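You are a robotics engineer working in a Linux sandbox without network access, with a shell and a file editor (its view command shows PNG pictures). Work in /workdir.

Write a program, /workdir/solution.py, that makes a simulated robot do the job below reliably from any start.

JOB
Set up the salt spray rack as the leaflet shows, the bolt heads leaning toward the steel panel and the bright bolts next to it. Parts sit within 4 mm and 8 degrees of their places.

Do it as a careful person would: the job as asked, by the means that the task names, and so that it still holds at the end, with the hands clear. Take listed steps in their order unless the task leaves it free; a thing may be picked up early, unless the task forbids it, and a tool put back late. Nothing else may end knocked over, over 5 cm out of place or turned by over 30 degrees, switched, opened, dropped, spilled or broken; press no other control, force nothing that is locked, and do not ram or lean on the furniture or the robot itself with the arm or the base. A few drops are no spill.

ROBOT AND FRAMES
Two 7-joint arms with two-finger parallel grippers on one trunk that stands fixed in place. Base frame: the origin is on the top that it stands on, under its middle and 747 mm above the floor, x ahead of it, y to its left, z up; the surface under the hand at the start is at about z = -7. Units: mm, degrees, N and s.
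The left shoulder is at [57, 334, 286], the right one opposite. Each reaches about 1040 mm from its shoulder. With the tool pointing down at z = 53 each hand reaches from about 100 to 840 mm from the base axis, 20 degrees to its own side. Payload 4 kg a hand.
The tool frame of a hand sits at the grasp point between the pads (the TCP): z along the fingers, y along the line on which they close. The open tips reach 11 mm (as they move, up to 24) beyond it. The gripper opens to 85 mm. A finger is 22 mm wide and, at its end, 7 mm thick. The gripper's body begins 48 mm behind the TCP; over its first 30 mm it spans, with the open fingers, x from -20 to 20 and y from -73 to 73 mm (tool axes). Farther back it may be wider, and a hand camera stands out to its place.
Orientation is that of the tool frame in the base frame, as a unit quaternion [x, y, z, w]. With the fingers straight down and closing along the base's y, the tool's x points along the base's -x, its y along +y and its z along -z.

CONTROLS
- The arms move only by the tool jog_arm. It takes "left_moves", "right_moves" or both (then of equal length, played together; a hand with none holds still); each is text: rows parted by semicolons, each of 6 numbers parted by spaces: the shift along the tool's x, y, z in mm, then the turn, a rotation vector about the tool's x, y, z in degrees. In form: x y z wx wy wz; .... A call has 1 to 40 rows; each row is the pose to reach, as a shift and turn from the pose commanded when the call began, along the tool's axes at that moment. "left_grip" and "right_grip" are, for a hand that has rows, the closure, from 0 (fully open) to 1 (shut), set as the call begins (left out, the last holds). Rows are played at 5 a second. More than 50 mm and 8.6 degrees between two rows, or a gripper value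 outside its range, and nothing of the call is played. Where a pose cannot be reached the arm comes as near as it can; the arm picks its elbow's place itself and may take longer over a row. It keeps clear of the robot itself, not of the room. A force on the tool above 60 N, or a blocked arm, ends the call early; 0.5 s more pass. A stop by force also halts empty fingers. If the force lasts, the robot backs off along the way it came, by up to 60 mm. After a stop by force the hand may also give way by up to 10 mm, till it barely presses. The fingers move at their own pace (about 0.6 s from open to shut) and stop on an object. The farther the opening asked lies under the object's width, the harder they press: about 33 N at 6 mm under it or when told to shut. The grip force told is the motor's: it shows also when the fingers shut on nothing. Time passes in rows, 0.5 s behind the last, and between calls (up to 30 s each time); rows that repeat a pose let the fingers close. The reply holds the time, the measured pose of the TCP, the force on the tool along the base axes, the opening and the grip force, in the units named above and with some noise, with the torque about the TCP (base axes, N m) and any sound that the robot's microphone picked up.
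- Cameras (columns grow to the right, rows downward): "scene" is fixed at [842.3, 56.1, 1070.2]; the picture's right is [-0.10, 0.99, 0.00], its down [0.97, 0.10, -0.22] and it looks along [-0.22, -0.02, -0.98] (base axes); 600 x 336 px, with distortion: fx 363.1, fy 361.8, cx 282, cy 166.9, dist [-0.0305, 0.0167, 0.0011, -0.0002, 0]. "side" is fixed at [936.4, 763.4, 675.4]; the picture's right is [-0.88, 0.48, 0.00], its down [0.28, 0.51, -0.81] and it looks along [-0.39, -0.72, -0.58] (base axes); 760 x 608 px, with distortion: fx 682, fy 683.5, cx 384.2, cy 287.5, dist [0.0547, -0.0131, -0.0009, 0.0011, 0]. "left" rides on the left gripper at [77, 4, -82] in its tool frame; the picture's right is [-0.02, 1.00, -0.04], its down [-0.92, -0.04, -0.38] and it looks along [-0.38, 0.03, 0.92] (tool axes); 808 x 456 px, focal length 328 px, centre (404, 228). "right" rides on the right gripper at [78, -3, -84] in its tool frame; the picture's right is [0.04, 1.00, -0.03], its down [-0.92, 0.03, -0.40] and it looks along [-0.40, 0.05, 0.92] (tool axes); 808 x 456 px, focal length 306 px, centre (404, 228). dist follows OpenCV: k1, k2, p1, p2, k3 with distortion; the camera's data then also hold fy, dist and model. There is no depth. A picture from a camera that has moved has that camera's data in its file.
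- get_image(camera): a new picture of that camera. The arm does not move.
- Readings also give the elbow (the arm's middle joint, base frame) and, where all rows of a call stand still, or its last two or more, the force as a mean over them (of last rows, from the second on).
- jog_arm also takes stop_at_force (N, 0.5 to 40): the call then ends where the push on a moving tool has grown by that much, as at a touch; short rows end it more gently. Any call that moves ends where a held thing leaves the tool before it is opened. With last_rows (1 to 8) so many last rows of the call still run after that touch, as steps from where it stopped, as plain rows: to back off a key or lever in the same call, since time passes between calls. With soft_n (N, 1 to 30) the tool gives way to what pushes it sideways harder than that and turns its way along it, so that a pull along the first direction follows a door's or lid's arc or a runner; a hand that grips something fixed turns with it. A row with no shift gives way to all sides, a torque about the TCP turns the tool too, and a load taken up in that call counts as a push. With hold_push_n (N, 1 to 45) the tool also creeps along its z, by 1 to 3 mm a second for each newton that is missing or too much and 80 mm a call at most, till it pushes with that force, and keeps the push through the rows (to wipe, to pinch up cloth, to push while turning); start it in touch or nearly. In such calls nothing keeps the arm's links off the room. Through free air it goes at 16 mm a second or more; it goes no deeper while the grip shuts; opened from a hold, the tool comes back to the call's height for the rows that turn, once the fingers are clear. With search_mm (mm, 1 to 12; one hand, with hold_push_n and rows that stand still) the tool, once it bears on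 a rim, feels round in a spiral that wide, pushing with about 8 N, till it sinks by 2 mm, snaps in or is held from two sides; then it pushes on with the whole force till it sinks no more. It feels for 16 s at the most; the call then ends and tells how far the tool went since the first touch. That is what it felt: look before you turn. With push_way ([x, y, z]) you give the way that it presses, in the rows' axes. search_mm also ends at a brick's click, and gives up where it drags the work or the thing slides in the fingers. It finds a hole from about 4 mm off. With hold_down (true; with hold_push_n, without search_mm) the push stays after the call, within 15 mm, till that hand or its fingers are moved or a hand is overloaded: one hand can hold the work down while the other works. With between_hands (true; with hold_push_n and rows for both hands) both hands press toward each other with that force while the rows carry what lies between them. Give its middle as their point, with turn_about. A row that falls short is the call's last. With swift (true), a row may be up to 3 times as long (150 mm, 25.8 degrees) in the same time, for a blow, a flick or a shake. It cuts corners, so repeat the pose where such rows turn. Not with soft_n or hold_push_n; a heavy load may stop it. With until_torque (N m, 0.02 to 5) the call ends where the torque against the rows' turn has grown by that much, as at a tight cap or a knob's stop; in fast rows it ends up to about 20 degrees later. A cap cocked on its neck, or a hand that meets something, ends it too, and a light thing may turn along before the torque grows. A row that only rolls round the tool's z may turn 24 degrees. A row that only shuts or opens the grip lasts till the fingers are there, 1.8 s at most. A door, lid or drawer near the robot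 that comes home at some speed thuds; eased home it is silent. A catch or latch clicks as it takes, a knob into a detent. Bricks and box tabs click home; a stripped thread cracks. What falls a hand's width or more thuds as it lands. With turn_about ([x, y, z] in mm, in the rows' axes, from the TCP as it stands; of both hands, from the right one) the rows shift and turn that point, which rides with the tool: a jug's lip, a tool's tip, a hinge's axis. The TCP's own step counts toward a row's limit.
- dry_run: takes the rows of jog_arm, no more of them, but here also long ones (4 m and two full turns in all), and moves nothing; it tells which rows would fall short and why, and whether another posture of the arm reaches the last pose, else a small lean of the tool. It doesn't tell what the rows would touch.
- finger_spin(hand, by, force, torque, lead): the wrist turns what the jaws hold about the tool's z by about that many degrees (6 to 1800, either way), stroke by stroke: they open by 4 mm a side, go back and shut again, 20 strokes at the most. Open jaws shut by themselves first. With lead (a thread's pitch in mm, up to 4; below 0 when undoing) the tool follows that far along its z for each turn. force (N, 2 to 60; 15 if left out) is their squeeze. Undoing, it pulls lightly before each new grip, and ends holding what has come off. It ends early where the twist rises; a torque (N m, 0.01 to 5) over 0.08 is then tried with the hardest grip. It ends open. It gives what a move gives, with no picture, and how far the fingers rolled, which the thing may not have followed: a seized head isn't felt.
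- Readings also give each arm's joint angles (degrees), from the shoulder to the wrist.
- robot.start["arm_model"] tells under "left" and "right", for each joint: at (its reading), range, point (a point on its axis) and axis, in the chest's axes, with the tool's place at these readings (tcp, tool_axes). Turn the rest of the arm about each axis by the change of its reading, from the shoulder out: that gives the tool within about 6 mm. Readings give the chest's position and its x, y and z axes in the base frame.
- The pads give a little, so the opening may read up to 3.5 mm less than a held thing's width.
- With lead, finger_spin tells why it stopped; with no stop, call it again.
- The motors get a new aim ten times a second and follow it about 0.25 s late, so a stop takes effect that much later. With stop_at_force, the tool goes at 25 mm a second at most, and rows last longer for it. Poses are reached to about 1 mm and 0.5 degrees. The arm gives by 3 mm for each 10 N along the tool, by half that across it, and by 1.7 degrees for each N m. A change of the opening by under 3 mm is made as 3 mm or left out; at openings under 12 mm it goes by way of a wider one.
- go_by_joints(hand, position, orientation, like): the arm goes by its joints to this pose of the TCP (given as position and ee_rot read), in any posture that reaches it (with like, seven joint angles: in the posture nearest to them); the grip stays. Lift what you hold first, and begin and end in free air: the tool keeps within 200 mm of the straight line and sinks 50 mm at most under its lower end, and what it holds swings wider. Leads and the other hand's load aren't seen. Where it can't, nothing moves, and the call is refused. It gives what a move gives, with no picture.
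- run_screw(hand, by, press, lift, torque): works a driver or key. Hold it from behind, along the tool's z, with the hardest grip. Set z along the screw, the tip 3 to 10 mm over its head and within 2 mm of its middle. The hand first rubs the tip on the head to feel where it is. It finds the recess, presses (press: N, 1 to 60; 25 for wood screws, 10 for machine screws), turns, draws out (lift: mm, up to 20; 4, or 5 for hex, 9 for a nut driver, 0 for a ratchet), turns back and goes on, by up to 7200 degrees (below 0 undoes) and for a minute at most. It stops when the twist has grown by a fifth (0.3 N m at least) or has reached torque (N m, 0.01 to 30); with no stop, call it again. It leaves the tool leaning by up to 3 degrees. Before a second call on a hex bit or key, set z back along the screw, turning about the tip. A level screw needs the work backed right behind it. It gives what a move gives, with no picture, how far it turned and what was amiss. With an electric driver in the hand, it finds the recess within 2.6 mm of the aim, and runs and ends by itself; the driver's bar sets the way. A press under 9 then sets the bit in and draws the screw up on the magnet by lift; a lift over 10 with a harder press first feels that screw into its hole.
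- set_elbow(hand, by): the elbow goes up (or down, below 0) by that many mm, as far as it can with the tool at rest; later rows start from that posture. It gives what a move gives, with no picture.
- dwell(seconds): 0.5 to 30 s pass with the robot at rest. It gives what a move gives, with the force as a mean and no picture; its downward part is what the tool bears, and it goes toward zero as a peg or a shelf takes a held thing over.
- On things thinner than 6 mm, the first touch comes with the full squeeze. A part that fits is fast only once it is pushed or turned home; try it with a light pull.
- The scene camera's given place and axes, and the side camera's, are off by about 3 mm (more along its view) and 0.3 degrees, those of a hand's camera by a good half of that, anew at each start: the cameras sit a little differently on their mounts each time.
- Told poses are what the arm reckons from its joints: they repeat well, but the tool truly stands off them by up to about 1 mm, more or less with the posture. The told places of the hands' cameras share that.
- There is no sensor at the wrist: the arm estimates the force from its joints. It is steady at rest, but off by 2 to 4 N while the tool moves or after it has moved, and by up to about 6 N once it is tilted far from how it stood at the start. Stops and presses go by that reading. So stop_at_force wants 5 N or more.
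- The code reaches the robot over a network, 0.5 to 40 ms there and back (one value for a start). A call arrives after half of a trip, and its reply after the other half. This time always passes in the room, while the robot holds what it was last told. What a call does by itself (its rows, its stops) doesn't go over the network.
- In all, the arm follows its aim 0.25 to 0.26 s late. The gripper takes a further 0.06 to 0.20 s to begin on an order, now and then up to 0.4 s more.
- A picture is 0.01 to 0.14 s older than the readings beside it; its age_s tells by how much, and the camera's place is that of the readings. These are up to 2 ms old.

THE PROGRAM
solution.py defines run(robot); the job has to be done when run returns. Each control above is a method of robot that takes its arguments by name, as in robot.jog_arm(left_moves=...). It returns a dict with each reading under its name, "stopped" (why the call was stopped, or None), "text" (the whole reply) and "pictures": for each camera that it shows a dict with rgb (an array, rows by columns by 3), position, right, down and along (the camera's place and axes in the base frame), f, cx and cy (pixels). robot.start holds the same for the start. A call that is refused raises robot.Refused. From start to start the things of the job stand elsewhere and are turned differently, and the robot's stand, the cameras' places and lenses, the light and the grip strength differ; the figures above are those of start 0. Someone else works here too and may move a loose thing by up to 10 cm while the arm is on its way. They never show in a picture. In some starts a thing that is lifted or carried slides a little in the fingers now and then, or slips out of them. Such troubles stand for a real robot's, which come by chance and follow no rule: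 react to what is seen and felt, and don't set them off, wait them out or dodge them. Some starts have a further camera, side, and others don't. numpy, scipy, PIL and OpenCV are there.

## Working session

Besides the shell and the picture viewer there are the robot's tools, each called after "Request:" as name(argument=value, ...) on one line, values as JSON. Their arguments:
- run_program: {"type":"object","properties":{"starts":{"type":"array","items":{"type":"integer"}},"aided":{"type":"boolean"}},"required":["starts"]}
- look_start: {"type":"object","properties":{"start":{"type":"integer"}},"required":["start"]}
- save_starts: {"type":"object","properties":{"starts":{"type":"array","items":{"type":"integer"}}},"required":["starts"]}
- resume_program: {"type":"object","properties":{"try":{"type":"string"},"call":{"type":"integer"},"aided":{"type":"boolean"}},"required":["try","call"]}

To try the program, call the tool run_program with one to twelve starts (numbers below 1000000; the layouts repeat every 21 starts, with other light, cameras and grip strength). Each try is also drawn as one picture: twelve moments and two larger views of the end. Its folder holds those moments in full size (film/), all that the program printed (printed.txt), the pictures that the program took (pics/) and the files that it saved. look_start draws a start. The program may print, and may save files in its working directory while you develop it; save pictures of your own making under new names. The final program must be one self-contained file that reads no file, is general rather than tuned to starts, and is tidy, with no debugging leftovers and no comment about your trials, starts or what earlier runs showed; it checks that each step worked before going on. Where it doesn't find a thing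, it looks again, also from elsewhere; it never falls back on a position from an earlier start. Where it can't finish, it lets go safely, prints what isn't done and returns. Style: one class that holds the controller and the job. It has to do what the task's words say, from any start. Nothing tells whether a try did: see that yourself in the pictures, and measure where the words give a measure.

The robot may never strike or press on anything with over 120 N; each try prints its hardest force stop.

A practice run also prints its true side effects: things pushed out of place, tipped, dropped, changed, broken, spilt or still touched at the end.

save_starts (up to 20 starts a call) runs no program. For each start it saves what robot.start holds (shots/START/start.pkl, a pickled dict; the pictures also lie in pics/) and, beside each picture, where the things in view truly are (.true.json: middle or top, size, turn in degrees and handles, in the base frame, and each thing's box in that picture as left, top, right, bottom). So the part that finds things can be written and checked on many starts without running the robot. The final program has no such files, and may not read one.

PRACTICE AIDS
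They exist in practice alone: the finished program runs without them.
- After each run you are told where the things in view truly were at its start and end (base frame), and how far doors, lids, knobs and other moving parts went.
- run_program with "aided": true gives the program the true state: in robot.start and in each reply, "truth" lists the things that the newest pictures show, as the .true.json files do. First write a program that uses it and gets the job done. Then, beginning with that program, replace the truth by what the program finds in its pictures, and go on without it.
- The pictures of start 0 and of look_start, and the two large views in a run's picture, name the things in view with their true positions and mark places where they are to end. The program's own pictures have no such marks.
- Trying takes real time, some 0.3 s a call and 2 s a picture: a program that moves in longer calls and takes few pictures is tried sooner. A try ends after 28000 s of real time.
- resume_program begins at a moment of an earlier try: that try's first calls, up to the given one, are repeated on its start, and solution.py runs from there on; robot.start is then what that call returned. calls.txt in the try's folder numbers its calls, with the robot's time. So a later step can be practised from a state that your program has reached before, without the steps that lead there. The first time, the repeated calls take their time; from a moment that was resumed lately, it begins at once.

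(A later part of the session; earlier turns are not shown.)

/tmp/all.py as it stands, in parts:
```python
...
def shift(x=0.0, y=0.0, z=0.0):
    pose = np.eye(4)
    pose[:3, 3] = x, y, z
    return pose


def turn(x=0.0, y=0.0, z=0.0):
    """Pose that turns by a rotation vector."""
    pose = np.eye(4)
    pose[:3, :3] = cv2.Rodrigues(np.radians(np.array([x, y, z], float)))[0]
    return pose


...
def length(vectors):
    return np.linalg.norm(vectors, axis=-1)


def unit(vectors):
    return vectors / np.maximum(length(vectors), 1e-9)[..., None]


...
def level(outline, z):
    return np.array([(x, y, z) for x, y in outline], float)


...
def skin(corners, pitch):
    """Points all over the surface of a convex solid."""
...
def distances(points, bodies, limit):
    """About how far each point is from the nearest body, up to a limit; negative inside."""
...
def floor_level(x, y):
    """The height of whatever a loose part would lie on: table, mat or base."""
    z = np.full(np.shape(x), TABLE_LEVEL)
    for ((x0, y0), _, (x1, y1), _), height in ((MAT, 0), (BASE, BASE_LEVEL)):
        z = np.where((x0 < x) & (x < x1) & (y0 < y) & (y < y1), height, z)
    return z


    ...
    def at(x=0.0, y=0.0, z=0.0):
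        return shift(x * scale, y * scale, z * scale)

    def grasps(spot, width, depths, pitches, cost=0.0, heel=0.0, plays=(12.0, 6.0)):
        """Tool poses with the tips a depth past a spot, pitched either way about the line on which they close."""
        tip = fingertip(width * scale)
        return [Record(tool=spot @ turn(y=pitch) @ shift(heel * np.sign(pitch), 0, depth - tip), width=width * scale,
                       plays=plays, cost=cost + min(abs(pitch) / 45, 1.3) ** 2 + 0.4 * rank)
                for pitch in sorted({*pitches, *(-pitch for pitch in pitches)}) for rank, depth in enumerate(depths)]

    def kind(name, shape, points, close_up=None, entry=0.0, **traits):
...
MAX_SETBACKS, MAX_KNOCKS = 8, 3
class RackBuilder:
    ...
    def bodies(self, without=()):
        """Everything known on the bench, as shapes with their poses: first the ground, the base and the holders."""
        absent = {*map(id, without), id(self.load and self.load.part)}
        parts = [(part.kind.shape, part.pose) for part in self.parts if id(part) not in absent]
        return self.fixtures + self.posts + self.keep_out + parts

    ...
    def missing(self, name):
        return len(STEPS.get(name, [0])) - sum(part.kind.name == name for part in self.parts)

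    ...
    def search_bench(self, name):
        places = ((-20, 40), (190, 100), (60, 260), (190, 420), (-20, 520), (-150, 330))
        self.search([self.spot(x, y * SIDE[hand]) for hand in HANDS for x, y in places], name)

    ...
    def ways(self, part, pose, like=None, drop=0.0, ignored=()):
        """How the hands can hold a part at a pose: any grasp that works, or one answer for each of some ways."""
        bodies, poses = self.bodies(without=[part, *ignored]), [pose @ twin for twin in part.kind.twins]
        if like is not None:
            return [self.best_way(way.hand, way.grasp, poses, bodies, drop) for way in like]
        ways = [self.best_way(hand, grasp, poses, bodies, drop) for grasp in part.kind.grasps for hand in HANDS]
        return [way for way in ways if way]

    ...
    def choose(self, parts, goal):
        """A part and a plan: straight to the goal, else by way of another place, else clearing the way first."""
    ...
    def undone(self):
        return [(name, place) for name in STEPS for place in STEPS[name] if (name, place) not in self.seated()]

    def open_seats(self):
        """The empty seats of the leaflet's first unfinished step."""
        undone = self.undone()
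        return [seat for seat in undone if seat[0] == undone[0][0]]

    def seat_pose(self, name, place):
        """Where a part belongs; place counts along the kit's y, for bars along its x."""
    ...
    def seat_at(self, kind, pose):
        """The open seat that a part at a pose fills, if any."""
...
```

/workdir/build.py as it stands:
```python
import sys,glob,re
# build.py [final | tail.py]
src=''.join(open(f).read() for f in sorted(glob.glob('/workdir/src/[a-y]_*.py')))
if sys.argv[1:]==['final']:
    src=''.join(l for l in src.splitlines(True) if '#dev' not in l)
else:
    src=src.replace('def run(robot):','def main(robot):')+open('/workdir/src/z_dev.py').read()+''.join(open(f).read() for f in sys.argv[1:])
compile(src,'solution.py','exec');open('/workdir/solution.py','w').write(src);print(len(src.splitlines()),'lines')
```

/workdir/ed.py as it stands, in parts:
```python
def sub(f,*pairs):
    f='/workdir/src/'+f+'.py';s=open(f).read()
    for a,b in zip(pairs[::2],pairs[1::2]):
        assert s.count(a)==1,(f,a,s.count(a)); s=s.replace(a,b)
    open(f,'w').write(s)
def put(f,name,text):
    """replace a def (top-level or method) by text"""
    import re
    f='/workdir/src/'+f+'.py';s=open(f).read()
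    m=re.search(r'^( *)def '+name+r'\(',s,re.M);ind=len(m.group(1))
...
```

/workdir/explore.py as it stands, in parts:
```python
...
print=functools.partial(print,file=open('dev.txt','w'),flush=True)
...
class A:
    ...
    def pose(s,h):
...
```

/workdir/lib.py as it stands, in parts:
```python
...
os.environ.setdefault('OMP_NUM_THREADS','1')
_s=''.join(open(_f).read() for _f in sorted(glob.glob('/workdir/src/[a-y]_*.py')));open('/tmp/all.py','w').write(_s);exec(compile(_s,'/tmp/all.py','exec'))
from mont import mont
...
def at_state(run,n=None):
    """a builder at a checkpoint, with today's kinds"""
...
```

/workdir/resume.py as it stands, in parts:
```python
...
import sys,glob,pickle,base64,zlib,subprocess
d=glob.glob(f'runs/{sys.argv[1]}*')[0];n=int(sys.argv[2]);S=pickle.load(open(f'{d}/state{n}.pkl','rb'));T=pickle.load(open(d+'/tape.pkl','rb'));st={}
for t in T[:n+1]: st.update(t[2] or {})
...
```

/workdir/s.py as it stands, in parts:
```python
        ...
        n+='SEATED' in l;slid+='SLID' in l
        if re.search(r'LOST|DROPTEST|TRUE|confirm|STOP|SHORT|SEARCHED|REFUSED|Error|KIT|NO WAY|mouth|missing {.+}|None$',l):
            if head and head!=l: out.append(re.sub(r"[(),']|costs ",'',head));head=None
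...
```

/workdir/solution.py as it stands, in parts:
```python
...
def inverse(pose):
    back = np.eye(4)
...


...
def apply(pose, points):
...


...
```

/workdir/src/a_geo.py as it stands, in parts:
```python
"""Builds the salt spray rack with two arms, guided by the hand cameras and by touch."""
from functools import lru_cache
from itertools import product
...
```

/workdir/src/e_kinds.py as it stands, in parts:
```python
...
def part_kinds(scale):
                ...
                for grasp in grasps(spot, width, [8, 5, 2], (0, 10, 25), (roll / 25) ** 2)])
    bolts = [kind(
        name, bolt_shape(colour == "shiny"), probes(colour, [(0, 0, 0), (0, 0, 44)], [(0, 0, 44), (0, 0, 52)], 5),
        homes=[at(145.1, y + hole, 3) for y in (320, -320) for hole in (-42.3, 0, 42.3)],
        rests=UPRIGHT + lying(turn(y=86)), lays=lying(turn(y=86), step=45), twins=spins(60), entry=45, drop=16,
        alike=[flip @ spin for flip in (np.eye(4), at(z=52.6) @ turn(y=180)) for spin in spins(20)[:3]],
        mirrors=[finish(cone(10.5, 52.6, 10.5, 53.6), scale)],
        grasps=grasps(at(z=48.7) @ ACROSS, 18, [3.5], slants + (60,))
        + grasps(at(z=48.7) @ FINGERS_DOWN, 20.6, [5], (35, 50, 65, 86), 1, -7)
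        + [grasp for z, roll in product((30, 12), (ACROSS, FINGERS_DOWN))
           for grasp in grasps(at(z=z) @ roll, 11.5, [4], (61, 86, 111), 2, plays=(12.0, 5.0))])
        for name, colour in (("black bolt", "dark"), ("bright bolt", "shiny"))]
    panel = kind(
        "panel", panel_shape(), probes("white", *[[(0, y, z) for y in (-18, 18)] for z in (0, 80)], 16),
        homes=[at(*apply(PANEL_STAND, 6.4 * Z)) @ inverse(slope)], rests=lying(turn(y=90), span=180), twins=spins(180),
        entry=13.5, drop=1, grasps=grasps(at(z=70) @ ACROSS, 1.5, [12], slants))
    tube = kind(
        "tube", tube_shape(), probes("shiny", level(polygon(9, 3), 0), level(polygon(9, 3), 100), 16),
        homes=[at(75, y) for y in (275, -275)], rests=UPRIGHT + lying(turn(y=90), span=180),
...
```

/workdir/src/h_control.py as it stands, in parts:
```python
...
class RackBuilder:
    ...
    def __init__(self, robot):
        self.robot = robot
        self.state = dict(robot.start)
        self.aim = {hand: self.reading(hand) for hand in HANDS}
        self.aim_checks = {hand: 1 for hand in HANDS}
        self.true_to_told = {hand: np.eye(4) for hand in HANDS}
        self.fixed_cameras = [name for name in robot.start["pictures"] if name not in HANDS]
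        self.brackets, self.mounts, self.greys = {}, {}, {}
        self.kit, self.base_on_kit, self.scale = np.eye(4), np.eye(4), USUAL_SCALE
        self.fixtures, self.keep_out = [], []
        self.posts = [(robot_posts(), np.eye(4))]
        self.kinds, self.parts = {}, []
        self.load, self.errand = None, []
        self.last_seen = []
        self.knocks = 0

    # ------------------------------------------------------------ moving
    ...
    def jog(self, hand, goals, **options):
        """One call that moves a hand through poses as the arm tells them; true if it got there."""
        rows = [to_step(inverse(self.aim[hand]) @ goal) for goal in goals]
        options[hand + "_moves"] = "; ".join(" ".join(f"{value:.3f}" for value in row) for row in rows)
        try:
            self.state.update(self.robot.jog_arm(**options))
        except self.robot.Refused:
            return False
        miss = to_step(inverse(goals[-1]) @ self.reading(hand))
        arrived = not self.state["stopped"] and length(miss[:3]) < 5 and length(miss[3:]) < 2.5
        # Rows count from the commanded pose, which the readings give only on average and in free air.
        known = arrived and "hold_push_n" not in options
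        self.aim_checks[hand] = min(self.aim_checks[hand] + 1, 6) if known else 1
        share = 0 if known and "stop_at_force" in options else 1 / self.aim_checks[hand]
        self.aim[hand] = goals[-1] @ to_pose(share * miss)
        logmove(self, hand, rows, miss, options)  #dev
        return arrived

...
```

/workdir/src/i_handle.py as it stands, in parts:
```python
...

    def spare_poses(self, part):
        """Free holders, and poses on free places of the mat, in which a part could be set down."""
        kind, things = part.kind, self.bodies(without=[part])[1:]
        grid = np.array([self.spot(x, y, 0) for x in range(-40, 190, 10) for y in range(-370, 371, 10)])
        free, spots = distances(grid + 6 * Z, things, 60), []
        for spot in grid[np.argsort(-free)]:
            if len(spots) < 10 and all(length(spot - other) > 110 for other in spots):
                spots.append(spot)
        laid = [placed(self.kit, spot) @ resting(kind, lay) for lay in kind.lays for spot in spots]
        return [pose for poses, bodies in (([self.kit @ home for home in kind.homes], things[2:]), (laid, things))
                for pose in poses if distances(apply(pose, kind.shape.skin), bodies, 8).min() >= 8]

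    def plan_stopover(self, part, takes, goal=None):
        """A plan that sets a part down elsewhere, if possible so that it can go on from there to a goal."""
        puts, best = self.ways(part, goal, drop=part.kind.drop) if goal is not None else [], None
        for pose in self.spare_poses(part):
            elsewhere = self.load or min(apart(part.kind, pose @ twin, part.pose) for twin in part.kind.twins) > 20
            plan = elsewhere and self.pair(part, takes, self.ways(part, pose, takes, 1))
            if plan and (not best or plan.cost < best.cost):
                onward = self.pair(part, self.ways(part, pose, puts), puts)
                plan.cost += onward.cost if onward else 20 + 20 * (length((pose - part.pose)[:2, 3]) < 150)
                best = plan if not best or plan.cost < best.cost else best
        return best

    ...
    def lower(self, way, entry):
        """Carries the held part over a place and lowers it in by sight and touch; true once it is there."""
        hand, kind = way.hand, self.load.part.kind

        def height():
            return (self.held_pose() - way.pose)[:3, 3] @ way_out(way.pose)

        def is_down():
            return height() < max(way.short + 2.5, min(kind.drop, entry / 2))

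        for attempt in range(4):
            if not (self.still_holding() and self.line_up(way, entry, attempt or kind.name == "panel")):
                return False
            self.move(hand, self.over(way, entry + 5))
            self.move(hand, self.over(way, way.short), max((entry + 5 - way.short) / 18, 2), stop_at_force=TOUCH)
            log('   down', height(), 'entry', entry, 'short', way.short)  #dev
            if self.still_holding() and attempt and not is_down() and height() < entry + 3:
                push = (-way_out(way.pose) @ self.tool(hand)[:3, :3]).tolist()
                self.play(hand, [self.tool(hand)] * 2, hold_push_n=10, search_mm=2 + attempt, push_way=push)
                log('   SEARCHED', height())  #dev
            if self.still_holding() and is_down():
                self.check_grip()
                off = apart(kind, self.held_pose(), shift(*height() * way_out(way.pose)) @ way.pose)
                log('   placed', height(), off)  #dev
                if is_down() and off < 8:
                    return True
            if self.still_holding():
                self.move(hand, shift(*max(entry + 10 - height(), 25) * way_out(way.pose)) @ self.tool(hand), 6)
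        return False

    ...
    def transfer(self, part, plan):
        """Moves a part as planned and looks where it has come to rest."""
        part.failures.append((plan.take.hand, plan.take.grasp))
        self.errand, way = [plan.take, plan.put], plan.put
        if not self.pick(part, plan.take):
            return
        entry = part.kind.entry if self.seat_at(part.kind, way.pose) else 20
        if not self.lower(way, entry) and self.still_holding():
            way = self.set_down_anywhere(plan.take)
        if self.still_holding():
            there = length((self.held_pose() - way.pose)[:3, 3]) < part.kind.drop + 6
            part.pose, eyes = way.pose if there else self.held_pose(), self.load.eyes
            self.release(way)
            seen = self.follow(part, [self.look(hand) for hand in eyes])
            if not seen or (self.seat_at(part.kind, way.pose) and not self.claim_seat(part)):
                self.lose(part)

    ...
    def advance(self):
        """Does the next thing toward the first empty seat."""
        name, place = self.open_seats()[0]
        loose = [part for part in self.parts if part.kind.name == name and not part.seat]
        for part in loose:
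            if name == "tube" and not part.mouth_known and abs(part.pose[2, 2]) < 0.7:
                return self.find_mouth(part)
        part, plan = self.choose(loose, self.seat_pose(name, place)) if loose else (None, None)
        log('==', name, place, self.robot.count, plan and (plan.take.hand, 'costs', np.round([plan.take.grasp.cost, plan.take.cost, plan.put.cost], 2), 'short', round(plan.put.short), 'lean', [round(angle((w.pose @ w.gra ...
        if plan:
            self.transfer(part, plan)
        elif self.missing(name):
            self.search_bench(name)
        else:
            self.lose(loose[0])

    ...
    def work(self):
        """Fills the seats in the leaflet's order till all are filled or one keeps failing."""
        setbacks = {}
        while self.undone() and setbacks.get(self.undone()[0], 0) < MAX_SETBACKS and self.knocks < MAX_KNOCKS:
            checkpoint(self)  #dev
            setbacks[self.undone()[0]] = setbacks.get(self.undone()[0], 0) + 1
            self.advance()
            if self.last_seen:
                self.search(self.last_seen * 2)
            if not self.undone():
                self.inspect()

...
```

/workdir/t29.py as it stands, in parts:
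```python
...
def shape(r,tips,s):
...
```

View /workdir/v/a.png

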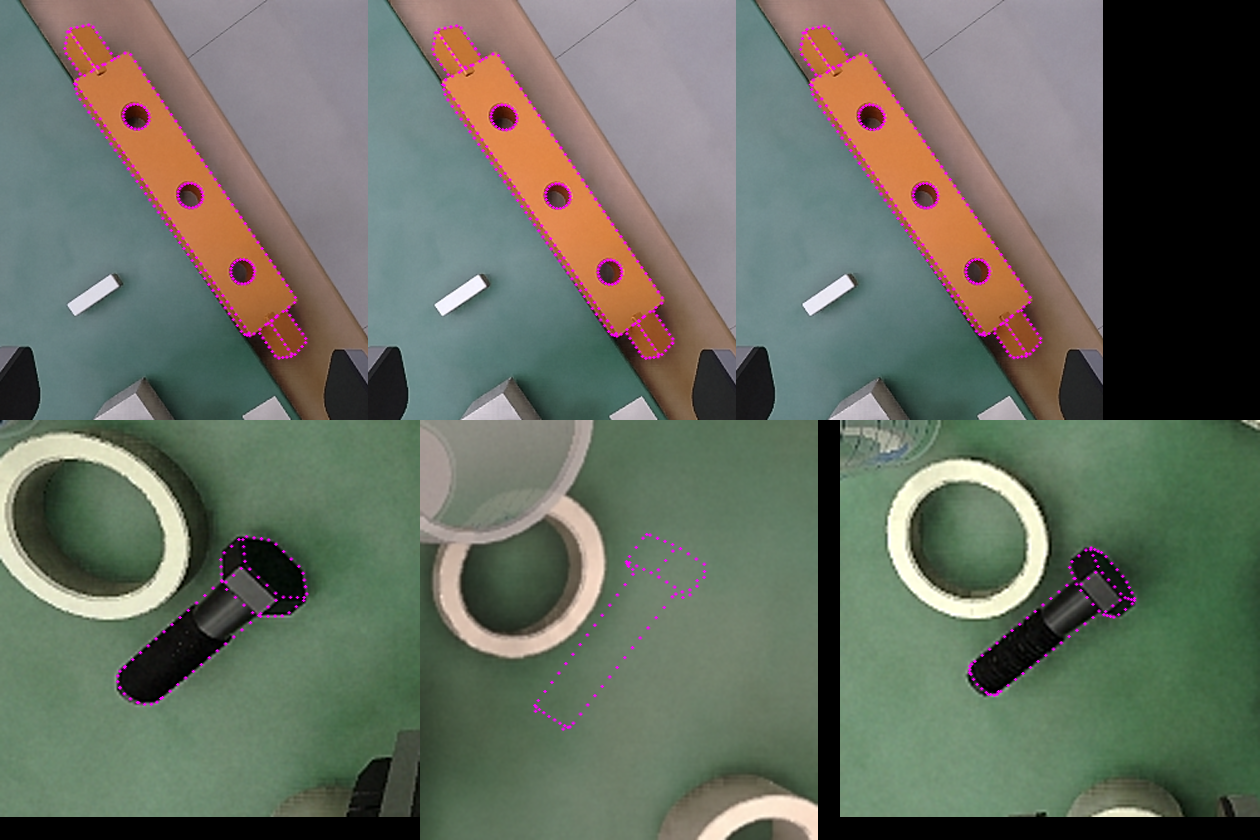

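```bash
cd /workdir && python3 - <<'E'
from ed import *
sub('e_kinds','''(35, 50, 65, 86), 1, -7)
''','''(35, 50, 65, 86), 1, -7)
        + grasps(at(z=26.3) @ turn(z=90) @ turn(x=90), 52.6, [4, 2], (0, 1, 9), 3, -6, plays=[9.0])
''')
sub('i_handle','self.ways(part, pose, takes, 1))','self.ways(part, pose, takes, 1 if pose[2, 2] > 0.99 else 7))',
'''< part.kind.drop + 6''','''< max(part.kind.drop, way.short) + 6''',
'''            self.search_bench(name)
''','''            self.search_bench(name)
            self.setbacks[name, place] += 3 * self.missing(name)
''',
'''        setbacks = {}
        while self.undone() and setbacks.get(self.undone()[0], 0) < MAX_SETBACKS''','''        while self.undone() and self.setbacks[self.undone()[0]] < MAX_SETBACKS''',
'''setbacks[self.undone()[0]] = setbacks.get(self.undone()[0], 0) + 1''','''self.setbacks[self.undone()[0]] += 1''')
sub('h_control','        self.knocks = 0\n','        self.setbacks, self.knocks = Counter(), 0\n')
sub('a_geo','from functools','from collections import Counter\nfrom functools')
E
cat > t35.py <<'E'
from lib import *
for run,n,name in (('015_start4',126,'bar'),('015_start32',256,'black bolt')):
    b=at_state(run,n);goal=b.seat_pose(*b.open_seats()[0]);t=time.time()
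    p,plan=b.choose([p for p in b.parts if p.kind.name==name and not p.seat],goal)
    print(run,plan and (plan.cost,plan.take.cost,plan.put.cost,plan.put.short,plan.take.grasp.width),time.time()-t)
E
python3 t35.py
```

```text
  STOPOVER bar [ 176. -118.    9.   24.  -10.  133.] False
015_start4 (np.float64(3.5824704646040404), np.float64(1.42125235323354), np.float64(0.4838281374746784), 0.0, np.float64(33.30665869268506)) 10.03436541557312
  STOPOVER tube [ 70. 258.   0.  -0.  -0.  15.] True
015_start32 (np.float64(20.11111111111111), np.float64(0.0), np.float64(0.0), 0.0, np.float64(28.173181346057408)) 26.31506896018982
```

```bash
cd /workdir && cat > t36.py <<'E'
from lib import *
b=at_state('015_start4',126);goal=b.seat_pose(*b.open_seats()[0])
part=[p for p in b.parts if p.kind.name=='bar' and not p.seat][0];T=b.ways(part,part.pose);S=b.spare_poses(part);print(len(S))
for s in S: print(apply(inverse(b.kit)@s,part.kind.middle).round(),[w and (round(w.cost,1),round(w.short,1)) for d in (1,7) for w in b.ways(part,s,T,d)])
print([(p.kind.name,apply(inverse(b.kit)@p.pose,p.kind.middle).round()) for p in b.parts])
E
python3 t36.py | sed 's/np.float64//g'; grep -n -B3 -A3 "== bar 1 126" runs/015_start4/dev.txt | cut -c1-160; diff <(sed -n '/def spare_poses/,/def blocker/p' src_ctx5/i_handle.py) <(sed -n '/def spare_poses/,/def blocker/p' runs/015_start4/solution.py)
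```

```text
2
[ 176. -118.    9.] [((0.5), 0.0), ((0.7), (0.9)), None, None, ((0.5), 0.0), ((0.7), (0.9)), None, None]
[ 176. -118.    9.] [((1.5), 0.0), None, None, ((0.7), 0.0), ((1.5), 0.0), None, None, ((0.7), 0.0)]
[('leaflet', array([-235., -113.,  128.])), ('plate', array([  1., -83.,  47.])), ('plate', array([-0., 83., 47.])), ('panel', array([ 94., 200.,  44.])), ('funnel', array([-35., 333.,  52.])), ('funnel', array([  67., -376.,   52.])), ('tube', array([133., 484.,  42.])), ('tube', array([  74., -269.,   50.])), ('black bolt', array([170., 436.,  18.])), ('black bolt', array([142., 272.,  28.])), ('black bolt', array([ 143., -314.,   28.])), ('bright bolt', array([ 111., -322.,   26.])), ('bright bolt', array([139., 383.,  25.])), ('bright bolt', array([ 142., -271.,   29.])), ('bar', array([-29.,  -1.,  81.])), ('bar', array([ 231., -186.,    3.]))]
199-      look r 126 [ 1.  -0.8 -0.2] [218] [259]
200-   confirm bar 0.611 0.888 [250 235] 0.853 tilt 35.961
201-  missing {}
202:== bar 1 126 None
203-  LOST bar [ 231. -186.    3.] None 126
204-   REPOSE right 45.736 [-0.06  0.24 -0.09 -0.17 -0.11 -0.03] [48.4, 51.1, 20.3, 72.9, 13.9, 51.2, 21.1] 2.784
205-      #128 r n7 d [ -34.2   84.3 -111.7] miss [-0.3  0.3 -0.2  0.3  0.2 -0.1] F [-2.2, -0.6, -2.4] w 85.2 j6 71/71 j7 40/38 sw -2 sp 647    {'left_mean forc
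```

```bash
cd /workdir && ls runs/015_start4 | head -20; sed 's#/workdir/src/#/workdir/src_ctx5/#g' lib.py > /tmp/lib5.py; sed 's/from lib import/import sys;sys.path+=["\/tmp"]\nfrom lib5 import/' t35.py | sed "s/,('015_start32',256,'black bolt'))/,)/" > t35b.py; python3 t35b.py; grep "^==" runs/015_start4/dev.txt | tail -5
```

```text
calls.txt
dev.txt
film
film.png
pics
printed.txt
solution.py
state114.pkl
state126.pkl
state137.pkl
state147.pkl
state158.pkl
state168.pkl
state179.pkl
state189.pkl
state24.pkl
state54.pkl
state73.pkl
state96.pkl
tape.pkl
015_start4 None 6.8618645668029785
== bar 1 147 None
== bar 1 158 None
== bar 1 168 None
== bar 1 179 None
== bar 1 189 None
```

```bash
cd /workdir && sed 's/from lib import/import sys;sys.path+=["\/tmp"]\nfrom lib5 import/' t36.py | head -4 > t35b.py; python3 t35b.py; diff src_ctx5/c_parts.py src/c_parts.py | head -20; rm t35b.py
```

```text
0
27c27
<     return union(prism(BASE, 0, BASE_LEVEL, 6), *slots, *sockets)
---
>     return union(prism(BASE, 0, BASE_LEVEL, 6), moved(panel_holder(22), PANEL_CLIP), *slots, *sockets)
32c32
<     pieces = [label, moved(panel_holder(22), PANEL_CLIP), moved(panel_holder(20), PANEL_STAND)]
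---
>     pieces = [label, moved(panel_holder(20), PANEL_STAND)]
71c71
< def bolt_shape():
---
> def bolt_shape(shiny):
73c73,74
<     return union(cone(5.75, 2.6, 5.75, 45), circle(5.75, 2.6), cone(3.5, 0, 5.65, 2.6), head)
---
>     end = circle(3.5, 0) if shiny else circle(5.75, 2.6)
>     return union(cone(5.75, 2.6, 5.75, 45), cone(3.5, 0, 5.65, 2.6), end, head)
```

```bash
cd /workdir && python3 - <<'E'
from ed import *
put('i_handle','spare_poses','''
    def spare_poses(self, part):
        """Free holders, and poses on free places of the mat, in which a part could be set down."""
        kind, things = part.kind, self.bodies(without=[part])[1:]
        poses = [self.kit @ home for home in kind.homes
                 if distances(apply(self.kit @ home, kind.shape.skin), things[2:], 8).min() >= 8]
        grid = level(product(range(-40, 200, 10), range(-370, 371, 15)), 0) * self.scale
        for lay in (resting(kind, lay) for lay in kind.lays):
            points = grid[:, None] + apply(lay, kind.shape.skin[::2])
            free = distances(apply(self.kit, points.reshape(-1, 3)), things, 40).reshape(len(grid), -1).min(axis=1)
            free *= floor_level(*points.T[:2] / self.scale).min(axis=0) >= 0
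            while free.max() >= 8:
                poses.append(self.kit @ shift(*grid[free.argmax()]) @ lay)
                free *= length(grid - grid[free.argmax()]) > 110
        return poses
''')
E
python3 t35.py; cat > t37.py <<'E'
from lib import *
import lib
# random resting places: can the planner get the part to its seat?
rng=np.random.default_rng(int(sys.argv[1]));RUNS=['013_start3','013_start17','010_start21','015_start9','011_start39'];lib.log=lambda *a:0
for it in range(int(sys.argv[2])):
  for name in sys.argv[3:]:
    run=RUNS[it%5];N=[int(l[len('== '+name):].split()[1]) for l in open(f'runs/{run}/dev.txt') if l.startswith('== '+name)]
    N=[n for n in N if n in at_state(run)]
    if not N: continue
    n=N[rng.integers(len(N))];b=at_state(run,n);C=[p for p in b.parts if p.kind.name==name and not p.seat]
    if not C: continue
    goal=b.seat_pose(*b.open_seats()[0]);part=min(C,key=lambda p:length((p.pose-goal)[:2,3]));k=part.kind;B=b.bodies(without=[part]);K=inverse(b.kit)
    def lay(xy,rest):
        p=shift(*xy,0)@rest;f=floor_level(*apply(p,k.shape.skin).T[:2]/b.scale)*b.scale
        p=b.kit@shift(z=floor_level(*xy/b.scale)*b.scale)@p
        return p if distances(apply(p,k.shape.skin),B,5).min()>-.2 and -95<xy[0]<235 else None
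    while True:
        t=rng.random();xy=(t*(K@part.pose)+(1-t)*(K@goal))[:2,3]+rng.normal(size=2)*45;R=[r for r in k.rests if r[2,2]<.99 and not .8<r[2,2]<.83];rest=resting(k,R[rng.integers(len(R))]);p=lay(xy,rest)
        if p is not None: break
    if name in('tube','black bolt') and rng.random()<.5:
        d=unit(np.cross(rest[:3,2],Z))[:2]*rng.choice([-1,1])
        for _ in range(60):
            q=lay(xy+d,rest)
            if q is None: break
            xy=xy+d;p=q
    part.pose=p;t=time.time();out=[]
    for _ in range(4):
        q,plan=b.choose([part],goal)
        if not plan: out.append('NONE');break
        out.append('%s%.1f'%('' if q is part else q.kind.name,plan.cost))
        if b.seat_at(q.kind,plan.put.pose): break
        q.pose=plan.put.pose
    else: out.append('NONE')
    print(name,run,n,xy.round(),'axis',(K@p)[:2,2].round(1),out,round(time.time()-t),flush=True)
    if 'NONE' in out: pickle.dump((run,n,name,p),open('stuck.pkl','ab'))
E
rm -f stuck.pkl; nohup nice python3 t37.py 0 20 plate bar "black bolt" tube funnel > /tmp/mc.txt 2>&1 &
python3 build.py
```

```text
  STOPOVER bar [ 137. -157.    9.   -8.  -19.  -45.] False
015_start4 (np.float64(3.7272876412580986), np.float64(1.4212523532335366), np.float64(0.483828137474679), 0.0, np.float64(33.30665869268506)) 10.539740324020386
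  STOPOVER tube [ 70. 258.   0.  -0.  -0.  15.] True
015_start32 (np.float64(20.11111111111111), np.float64(0.0), np.float64(0.0), 0.0, np.float64(28.173181346057408)) 35.698596715927124
1904 lines
```

Request:
run_program(starts=[46,47,48,49,51])

```text
start 46: the program ran to its end; ended at 700 s after 400 calls; force stops 0; side effects: none; picture: runs/016_start46/film.png
truly, at the start (base frame, mm): notched side plate middle [456.0, -107.0, 45.0], turned 95.0 degrees; sloping specimen bar middle [689.0, -63.0, 2.0], turned -84.0 degrees; bright specimen bolt middle [581.0, -208.0, 25.0], turned 132.0 degrees; bright specimen bolt middle [549.0, 496.0, 25.0], turned 101.0 degrees; bright specimen bolt middle [608.0, -156.0, 28.0], turned -147.0 degrees; fog measuring tube middle [539.0, -159.0, 48.0], turned 103.0 degrees; fog funnel middle [541.0, -266.0, 51.0], turned 100.0 degrees; notched side plate middle [420.0, 312.0, 45.0], turned 95.0 degrees; sloping specimen bar middle [595.0, 229.0, 16.0], turned 95.0 degrees; black specimen bolt middle [562.0, 386.0, 28.0], turned 95.0 degrees; black specimen bolt middle [611.0, -198.0, 28.0], turned -177.0 degrees; black specimen bolt middle [575.0, 552.0, 17.0], turned 35.0 degrees; fog measuring tube middle [535.0, 597.0, 40.0], turned 169.0 degrees; fog funnel middle [380.0, 432.0, 51.0], turned 17.0 degrees; steel reference panel middle [520.0, 311.0, 42.0], turned 95.0 degrees; salt spray rack leaflet middle [219.0, -30.0, 124.0], turned 99.0 degrees
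truly, at the end (base frame, mm): notched side plate middle [451.0, 20.0, 46.0], turned 95.0 degrees; sloping specimen bar middle [473.0, 105.0, 80.0], turned 95.0 degrees; bright specimen bolt middle [474.0, 58.0, 69.0], turned 37.0 degrees; bright specimen bolt middle [470.0, 104.0, 69.0], turned 152.0 degrees; bright specimen bolt middle [466.0, 152.0, 69.0], turned 149.0 degrees; fog measuring tube middle [454.0, -22.0, 52.0], turned 118.0 degrees; fog funnel middle [454.0, -22.0, 137.0], turned 175.0 degrees; notched side plate middle [436.0, 186.0, 46.0], turned 95.0 degrees; sloping specimen bar middle [414.0, 100.0, 80.0], turned 95.0 degrees; black specimen bolt middle [407.0, 147.0, 69.0], turned 153.0 degrees; black specimen bolt middle [411.0, 100.0, 69.0], turned 153.0 degrees; black specimen bolt middle [415.0, 53.0, 69.0], turned 95.0 degrees; fog measuring tube middle [433.0, 227.0, 52.0], turned 150.0 degrees; fog funnel middle [433.0, 227.0, 137.0], turned -27.0 degrees; steel reference panel middle [520.0, 108.0, 60.0], turned -85.0 degrees; orange cloth middle [233.0, 657.0, 8.0], its own corners [[146.0, 569.0, 12.0], [185.0, 663.0, -6.0], [322.0, 696.0, -8.0], [207.0, 613.0, 33.0]], 23% lying open

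start 47: the program ran to its end; ended at 557 s after 336 calls; force stops 0; side effects: none; picture: runs/016_start47/film.png
truly, at the start (base frame, mm): notched side plate middle [605.0, -234.0, 44.0], turned 136.0 degrees; sloping specimen bar middle [649.0, -53.0, 15.0], turned 136.0 degrees; bright specimen bolt middle [277.0, 207.0, 24.0], turned -57.0 degrees; bright specimen bolt middle [775.0, -201.0, 27.0], turned -17.0 degrees; bright specimen bolt middle [390.0, 252.0, 24.0], turned 150.0 degrees; fog measuring tube middle [735.0, -214.0, 47.0], turned 178.0 degrees; fog funnel middle [696.0, -284.0, 49.0], turned 47.0 degrees; notched side plate middle [311.0, 49.0, 44.0], turned 136.0 degrees; sloping specimen bar middle [492.0, 99.0, 15.0], turned 136.0 degrees; black specimen bolt middle [743.0, -135.0, 24.0], turned -76.0 degrees; black specimen bolt middle [804.0, -229.0, 27.0], turned -25.0 degrees; black specimen bolt middle [290.0, 332.0, 17.0], turned -163.0 degrees; fog measuring tube middle [145.0, 200.0, 39.0], turned -136.0 degrees; fog funnel middle [223.0, 141.0, 53.0], turned -100.0 degrees; steel reference panel middle [385.0, 111.0, 41.0], turned 136.0 degrees; salt spray kit board middle [507.0, -42.0, 7.0], turned 136.0 degrees
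truly, at the end (base frame, mm): notched side plate middle [519.0, -145.0, 45.0], turned 136.0 degrees; sloping specimen bar middle [481.0, -69.0, 78.0], turned 136.0 degrees; bright specimen bolt middle [446.0, -40.0, 67.0], turned -167.0 degrees; bright specimen bolt middle [479.0, -72.0, 67.0], turned 14.0 degrees; bright specimen bolt middle [512.0, -103.0, 67.0], turned -166.0 degrees; fog measuring tube middle [548.0, -172.0, 50.0], turned 76.0 degrees; fog funnel middle [548.0, -172.0, 133.0], turned 49.0 degrees; notched side plate middle [403.0, -33.0, 45.0], turned 136.0 degrees; sloping specimen bar middle [441.0, -110.0, 78.0], turned 136.0 degrees; black specimen bolt middle [406.0, -80.0, 67.0], turned -102.0 degrees; black specimen bolt middle [439.0, -112.0, 67.0], turned 13.0 degrees; black specimen bolt middle [472.0, -144.0, 67.0], turned -169.0 degrees; fog measuring tube middle [375.0, -5.0, 50.0], turned -171.0 degrees; fog funnel middle [374.0, -5.0, 133.0], turned -172.0 degrees; steel reference panel middle [512.0, -36.0, 58.0], turned 136.0 degrees; salt spray rack leaflet middle [315.0, -282.0, 124.0], turned 131.0 degrees

start 48: the program ran to its end; ended at 657 s after 405 calls; force stops 0; side effects: none; picture: runs/016_start48/film.png
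truly, at the start (base frame, mm): notched side plate middle [432.0, -112.0, 45.0], turned 93.0 degrees; sloping specimen bar middle [588.0, -15.0, 15.0], turned -94.0 degrees; bright specimen bolt middle [535.0, 511.0, 24.0], turned 15.0 degrees; bright specimen bolt middle [586.0, -207.0, 27.0], turned -163.0 degrees; bright specimen bolt middle [584.0, -165.0, 27.0], turned -25.0 degrees; fog measuring tube middle [525.0, -96.0, 48.0], turned -141.0 degrees; fog funnel middle [390.0, -245.0, 51.0], turned -49.0 degrees; notched side plate middle [406.0, 313.0, 45.0], turned 93.0 degrees; sloping specimen bar middle [580.0, 224.0, 15.0], turned 93.0 degrees; black specimen bolt middle [551.0, 384.0, 27.0], turned -47.0 degrees; black specimen bolt middle [512.0, 386.0, 24.0], turned -24.0 degrees; black specimen bolt middle [534.0, -236.0, 24.0], turned 159.0 degrees; fog measuring tube middle [596.0, 466.0, 48.0], turned 156.0 degrees; fog funnel middle [434.0, 502.0, 51.0], turned 77.0 degrees; steel reference panel middle [507.0, 309.0, 42.0], turned 93.0 degrees; spray rack base middle [443.0, 102.0, 18.0], turned 93.0 degrees
truly, at the end (base frame, mm): notched side plate middle [432.0, 17.0, 46.0], turned 93.0 degrees; sloping specimen bar middle [457.0, 103.0, 80.0], turned 93.0 degrees; bright specimen bolt middle [456.0, 55.0, 69.0], turned 35.0 degrees; bright specimen bolt middle [453.0, 103.0, 69.0], turned -86.0 degrees; bright specimen bolt middle [451.0, 150.0, 69.0], turned 93.0 degrees; fog measuring tube middle [434.0, -24.0, 52.0], turned -141.0 degrees; fog funnel middle [435.0, -24.0, 138.0], turned -35.0 degrees; notched side plate middle [423.0, 185.0, 46.0], turned 93.0 degrees; sloping specimen bar middle [398.0, 100.0, 80.0], turned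 93.0 degrees; black specimen bolt middle [395.0, 100.0, 69.0], turned 38.0 degrees; black specimen bolt middle [392.0, 147.0, 69.0], turned 37.0 degrees; black specimen bolt middle [397.0, 53.0, 69.0], turned -145.0 degrees; fog measuring tube middle [420.0, 227.0, 52.0], turned 153.0 degrees; fog funnel middle [421.0, 227.0, 138.0], turned 31.0 degrees; steel reference panel middle [504.0, 105.0, 60.0], turned -87.0 degrees; orange cloth middle [228.0, 659.0, 7.0], its own corners [[139.0, 574.0, 11.0], [180.0, 667.0, -7.0], [318.0, 697.0, -9.0], [201.0, 617.0, 32.0]], 23% lying open

start 49: the program ran to its end; ended at 584 s after 337 calls; force stops 0; side effects: none; picture: runs/016_start49/film.png
truly, at the start (base frame, mm): notched side plate middle [549.0, -200.0, 44.0], turned 135.0 degrees; sloping specimen bar middle [594.0, -23.0, 16.0], turned 135.0 degrees; bright specimen bolt middle [731.0, -227.0, 25.0], turned -8.0 degrees; bright specimen bolt middle [314.0, 197.0, 25.0], turned 59.0 degrees; bright specimen bolt middle [667.0, -153.0, 25.0], turned 102.0 degrees; fog measuring tube middle [625.0, -248.0, 47.0], turned -176.0 degrees; fog funnel middle [583.0, -353.0, 42.0], turned -121.0 degrees; notched side plate middle [266.0, 81.0, 44.0], turned 135.0 degrees; sloping specimen bar middle [443.0, 127.0, 16.0], turned 135.0 degrees; black specimen bolt middle [291.0, 280.0, 25.0], turned -65.0 degrees; black specimen bolt middle [715.0, -170.0, 28.0], turned 86.0 degrees; black specimen bolt middle [241.0, 352.0, 18.0], turned 14.0 degrees; fog measuring tube middle [268.0, 227.0, 47.0], turned -41.0 degrees; fog funnel middle [128.0, 139.0, 50.0], turned -18.0 degrees; steel reference panel middle [339.0, 140.0, 41.0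], turned 135.0 degrees; salt spray kit board middle [456.0, -10.0, 8.0], turned 135.0 degrees
truly, at the end (base frame, mm): notched side plate middle [466.0, -112.0, 45.0], turned 135.0 degrees; sloping specimen bar middle [430.0, -37.0, 78.0], turned 135.0 degrees; bright specimen bolt middle [460.0, -71.0, 67.0], turned 77.0 degrees; bright specimen bolt middle [396.0, -8.0, 67.0], turned 136.0 degrees; bright specimen bolt middle [428.0, -39.0, 67.0], turned -166.0 degrees; fog measuring tube middle [494.0, -139.0, 51.0], turned -178.0 degrees; fog funnel middle [494.0, -139.0, 131.0], turned -109.0 degrees; notched side plate middle [355.0, -1.0, 45.0], turned 135.0 degrees; sloping specimen bar middle [391.0, -76.0, 78.0], turned 135.0 degrees; black specimen bolt middle [358.0, -47.0, 67.0], turned -103.0 degrees; black specimen bolt middle [389.0, -78.0, 67.0], turned 137.0 degrees; black specimen bolt middle [421.0, -110.0, 67.0], turned -45.0 degrees; fog measuring tube middle [328.0, 26.0, 51.0], turned -57.0 degrees; fog funnel middle [327.0, 27.0, 131.0], turned -94.0 degrees; steel reference panel middle [462.0, -6.0, 58.0], turned -45.0 degrees; salt spray rack leaflet middle [263.0, -257.0, 126.0], turned 131.0 degrees

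start 51: the program ran to its end; ended at 706 s after 410 calls; force stops 0; side effects: none; picture: runs/016_start51/film.png
truly, at the start (base frame, mm): notched side plate middle [549.0, -205.0, 44.0], turned 131.0 degrees; sloping specimen bar middle [607.0, -31.0, 17.0], turned 131.0 degrees; bright specimen bolt middle [752.0, -243.0, 25.0], turned 124.0 degrees; bright specimen bolt middle [349.0, 298.0, 25.0], turned -87.0 degrees; bright specimen bolt middle [718.0, -187.0, 28.0], turned -40.0 degrees; fog measuring tube middle [641.0, -198.0, 47.0], turned -160.0 degrees; fog funnel middle [635.0, -340.0, 50.0], turned -86.0 degrees; notched side plate middle [288.0, 97.0, 44.0], turned 131.0 degrees; sloping specimen bar middle [468.0, 130.0, 17.0], turned 131.0 degrees; black specimen bolt middle [681.0, -120.0, 25.0], turned 97.0 degrees; black specimen bolt middle [329.0, 262.0, 28.0], turned 105.0 degrees; black specimen bolt middle [226.0, 369.0, 18.0], turned 103.0 degrees; fog measuring tube middle [268.0, 171.0, 47.0], turned 49.0 degrees; fog funnel middle [159.0, 224.0, 50.0], turned -100.0 degrees; steel reference panel middle [365.0, 151.0, 42.0], turned 131.0 degrees; salt spray kit board middle [471.0, -8.0, 8.0], turned 131.0 degrees
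truly, at the end (base frame, mm): notched side plate middle [473.0, -111.0, 45.0], turned 131.0 degrees; sloping specimen bar middle [442.0, -33.0, 78.0], turned 131.0 degrees; bright specimen bolt middle [469.0, -69.0, 67.0], turned -172.0 degrees; bright specimen bolt middle [411.0, -2.0, 67.0], turned -49.0 degrees; bright specimen bolt middle [440.0, -35.0, 67.0], turned 7.0 degrees; fog measuring tube middle [499.0, -140.0, 51.0], turned -161.0 degrees; fog funnel middle [499.0, -140.0, 132.0], turned -76.0 degrees; notched side plate middle [370.0, 9.0, 45.0], turned 131.0 degrees; sloping specimen bar middle [401.0, -69.0, 78.0], turned 131.0 degrees; black specimen bolt middle [398.0, -71.0, 67.0], turned -171.0 degrees; black specimen bolt middle [369.0, -38.0, 67.0], turned 131.0 degrees; black specimen bolt middle [428.0, -105.0, 67.0], turned 129.0 degrees; fog measuring tube middle [345.0, 38.0, 51.0], turned 28.0 degrees; fog funnel middle [344.0, 38.0, 132.0], turned 150.0 degrees; steel reference panel middle [477.0, -4.0, 58.0], turned -49.0 degrees; salt spray rack leaflet middle [206.0, -202.0, 126.0], turned 142.0 degrees
```

```bash
cd /workdir && cat > q.py <<'E'
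# q.py RUNPREFIX: terse events
import sys,glob,re
for d in sorted(glob.glob(f'runs/{sys.argv[1]}*')):
    L=open(d+'/dev.txt').read().splitlines();out=[];n=0
    for l in L:
        m=re.match(r' +#(\d+)',l)
        if m: n=int(m.group(1))
        w=l.split()
        if l.startswith('=='): out.append('|'+' '.join(re.match(r'== (\D+?) (-?\d) ',l).groups()).replace(' bolt','')+('(NOPLAN)' if l.endswith('None') else ''))
        elif 'LOST' in l: out.append('LOST@%d'%n+re.sub(r'[ .]+',' ',l[6:l.index(']')+1]))
        elif 'SLID' in l: out.append('slid')
        elif w and w[0]=='grip' and float(l.split(']')[1].split()[0])<.38: out.append('unseen')
        elif 'STOP ' in l and 'stop_at_force' not in l: out.append('STOP@%d(%s)'%(n,l.split('STOP ')[1][:25]))
        elif 'SHORT' in l and 'hold_push' not in l: out.append('short@%d'%n)
        elif w and w[0] in('STOPOVER','SEARCHED','KIT','BASE','REFUSED','NO','DROPTEST','NUDGE','Traceback','mouth'): out.append(w[0]+'@%d'%n)
    print(d[5:],' '.join(out),L[-1][:22])
E
python3 q.py 016; cat /tmp/mc.txt | wc -l; for k in plate bar black tube funnel; do echo $k $(grep -c "^$k" /tmp/mc.txt) $(grep "^$k" /tmp/mc.txt | grep -c NONE); done; grep NONE /tmp/mc.txt | head -40
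```

```text
016_start46 |plate 1 |plate -1 BASE@57 BASE@60 |bar -1 STOPOVER@78 |bar 1 |bar 1 |black 1 |black 0 |black -1 |bright 1 slid slid slid slid slid |bright 0 STOPOVER@244 |bright -1 |bright -1 slid |panel 0 slid |tube 1 |tube -1 |funnel 1 |funnel -1 calls 400 real 988.996
016_start47 |plate 1 BASE@34 BASE@37 |plate -1 BASE@42 |bar -1 |bar 1 |black 1 slid |black 0 |black -1 slid |bright 1 |bright 0 |bright -1 |panel 0 slid |tube 1 |tube -1 |funnel 1 |funnel -1 slid calls 336 real 785.786
016_start48 |plate 1 |plate -1 SEARCHED@67 BASE@67 short@71 |bar -1 |bar 1 |black 1 slid slid slid |black 0 |black -1 |bright 1 slid slid slid |bright 0 slid slid slid |bright -1 slid |panel 0 slid slid slid slid STOP@310(stopped in row 2 (right h) SEARCHED@310 KIT@310 KIT@310 BASE@314 |tube 1 |tube -1 |funnel 1 slid |funnel -1 calls 405 real 968.383
016_start49 |plate 1 |plate -1 |bar -1 |bar 1 BASE@94 |black 1 KIT@120 KIT@124 BASE@124 KIT@124 slid |black 0 |black -1 slid |bright 1 BASE@189 |bright 0 |bright -1 |panel 0 slid |tube 1 |tube -1 |funnel 1 slid |funnel -1 BASE@334 calls 337 real 812.009
016_start51 |plate 1 |plate -1 BASE@70 |bar -1 |bar 1 |black 1 STOP@121(stopped in row 9 (right h) LOST@121 black bolt [134 297 56 ] |black 1 |black 0 |black -1 STOP@179(stopped in row 9 (right h) LOST@179 black bolt [126 445 257 ] |black -1 BASE@214 |bright 1 BASE@226 |bright 0 slid |bright -1 slid |panel 0 slid |tube 1 |tube -1 |funnel 1 BASE@347 KIT@347 |funnel -1 STOP@367(stopped in row 4 (right h) LOST@367 funnel [ -28 -356 150 ] |funnel -1 BASE@379 slid calls 410 real 1042.73
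96
plate 20 7
bar 20 1
black 20 9
tube 20 4
funnel 16 0
black bolt 013_start17 227 [-16.   1.] axis [-0.8  0.6] ['NONE'] 1
bar 010_start21 100 [123.  74.] axis [-0.3 -0. ] ['NONE'] 1
tube 010_start21 283 [ -0. 166.] axis [1.  0.2] ['NONE'] 2
black bolt 015_start9 170 [18. 17.] axis [-0.6 -0.8] ['NONE'] 1
tube 015_start9 677 [ 19. 109.] axis [-0.9  0.3] ['NONE'] 3
black bolt 011_start39 118 [48.  9.] axis [-0.9 -0.3] ['NONE'] 1
plate 013_start3 52 [-16. -95.] axis [0.5 0.9] ['NONE'] 5
plate 013_start17 42 [  9. -53.] axis [0.5 0.9] ['NONE'] 5
tube 010_start21 283 [ 10. 115.] axis [-0.9  0.3] ['NONE'] 3
plate 015_start9 23 [ 42. 106.] axis [0.5 0.9] ['NONE'] 4
black bolt 013_start3 136 [ 92. 170.] axis [ 0.6 -0.8] ['NONE'] 1
black bolt 015_start9 518 [-32. 124.] axis [ 0.8 -0.6] ['NONE'] 1
tube 015_start9 677 [ 4. 44.] axis [ 1. -0.] ['NONE'] 4
plate 011_start39 24 [ 25. 130.] axis [-0.6  0.8] ['NONE'] 6
plate 013_start3 52 [  25. -127.] axis [ 1. -0.] ['NONE'] 6
black bolt 013_start3 136 [ 48. 185.] axis [-1.  -0.2] ['NONE'] 1
black bolt 013_start17 227 [-20. -43.] axis [-1.   0.2] ['NONE'] 1
plate 010_start21 24 [-29. 102.] axis [-1.  0.] ['NONE'] 5
black bolt 010_start21 122 [-16.  28.] axis [-0.5  0.9] ['NONE'] 1
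black bolt 015_start9 134 [46. 27.] axis [0.5 0.9] ['NONE'] 1
plate 011_start39 43 [ -22. -127.] axis [-0.9  0.3] ['NONE'] 4
```

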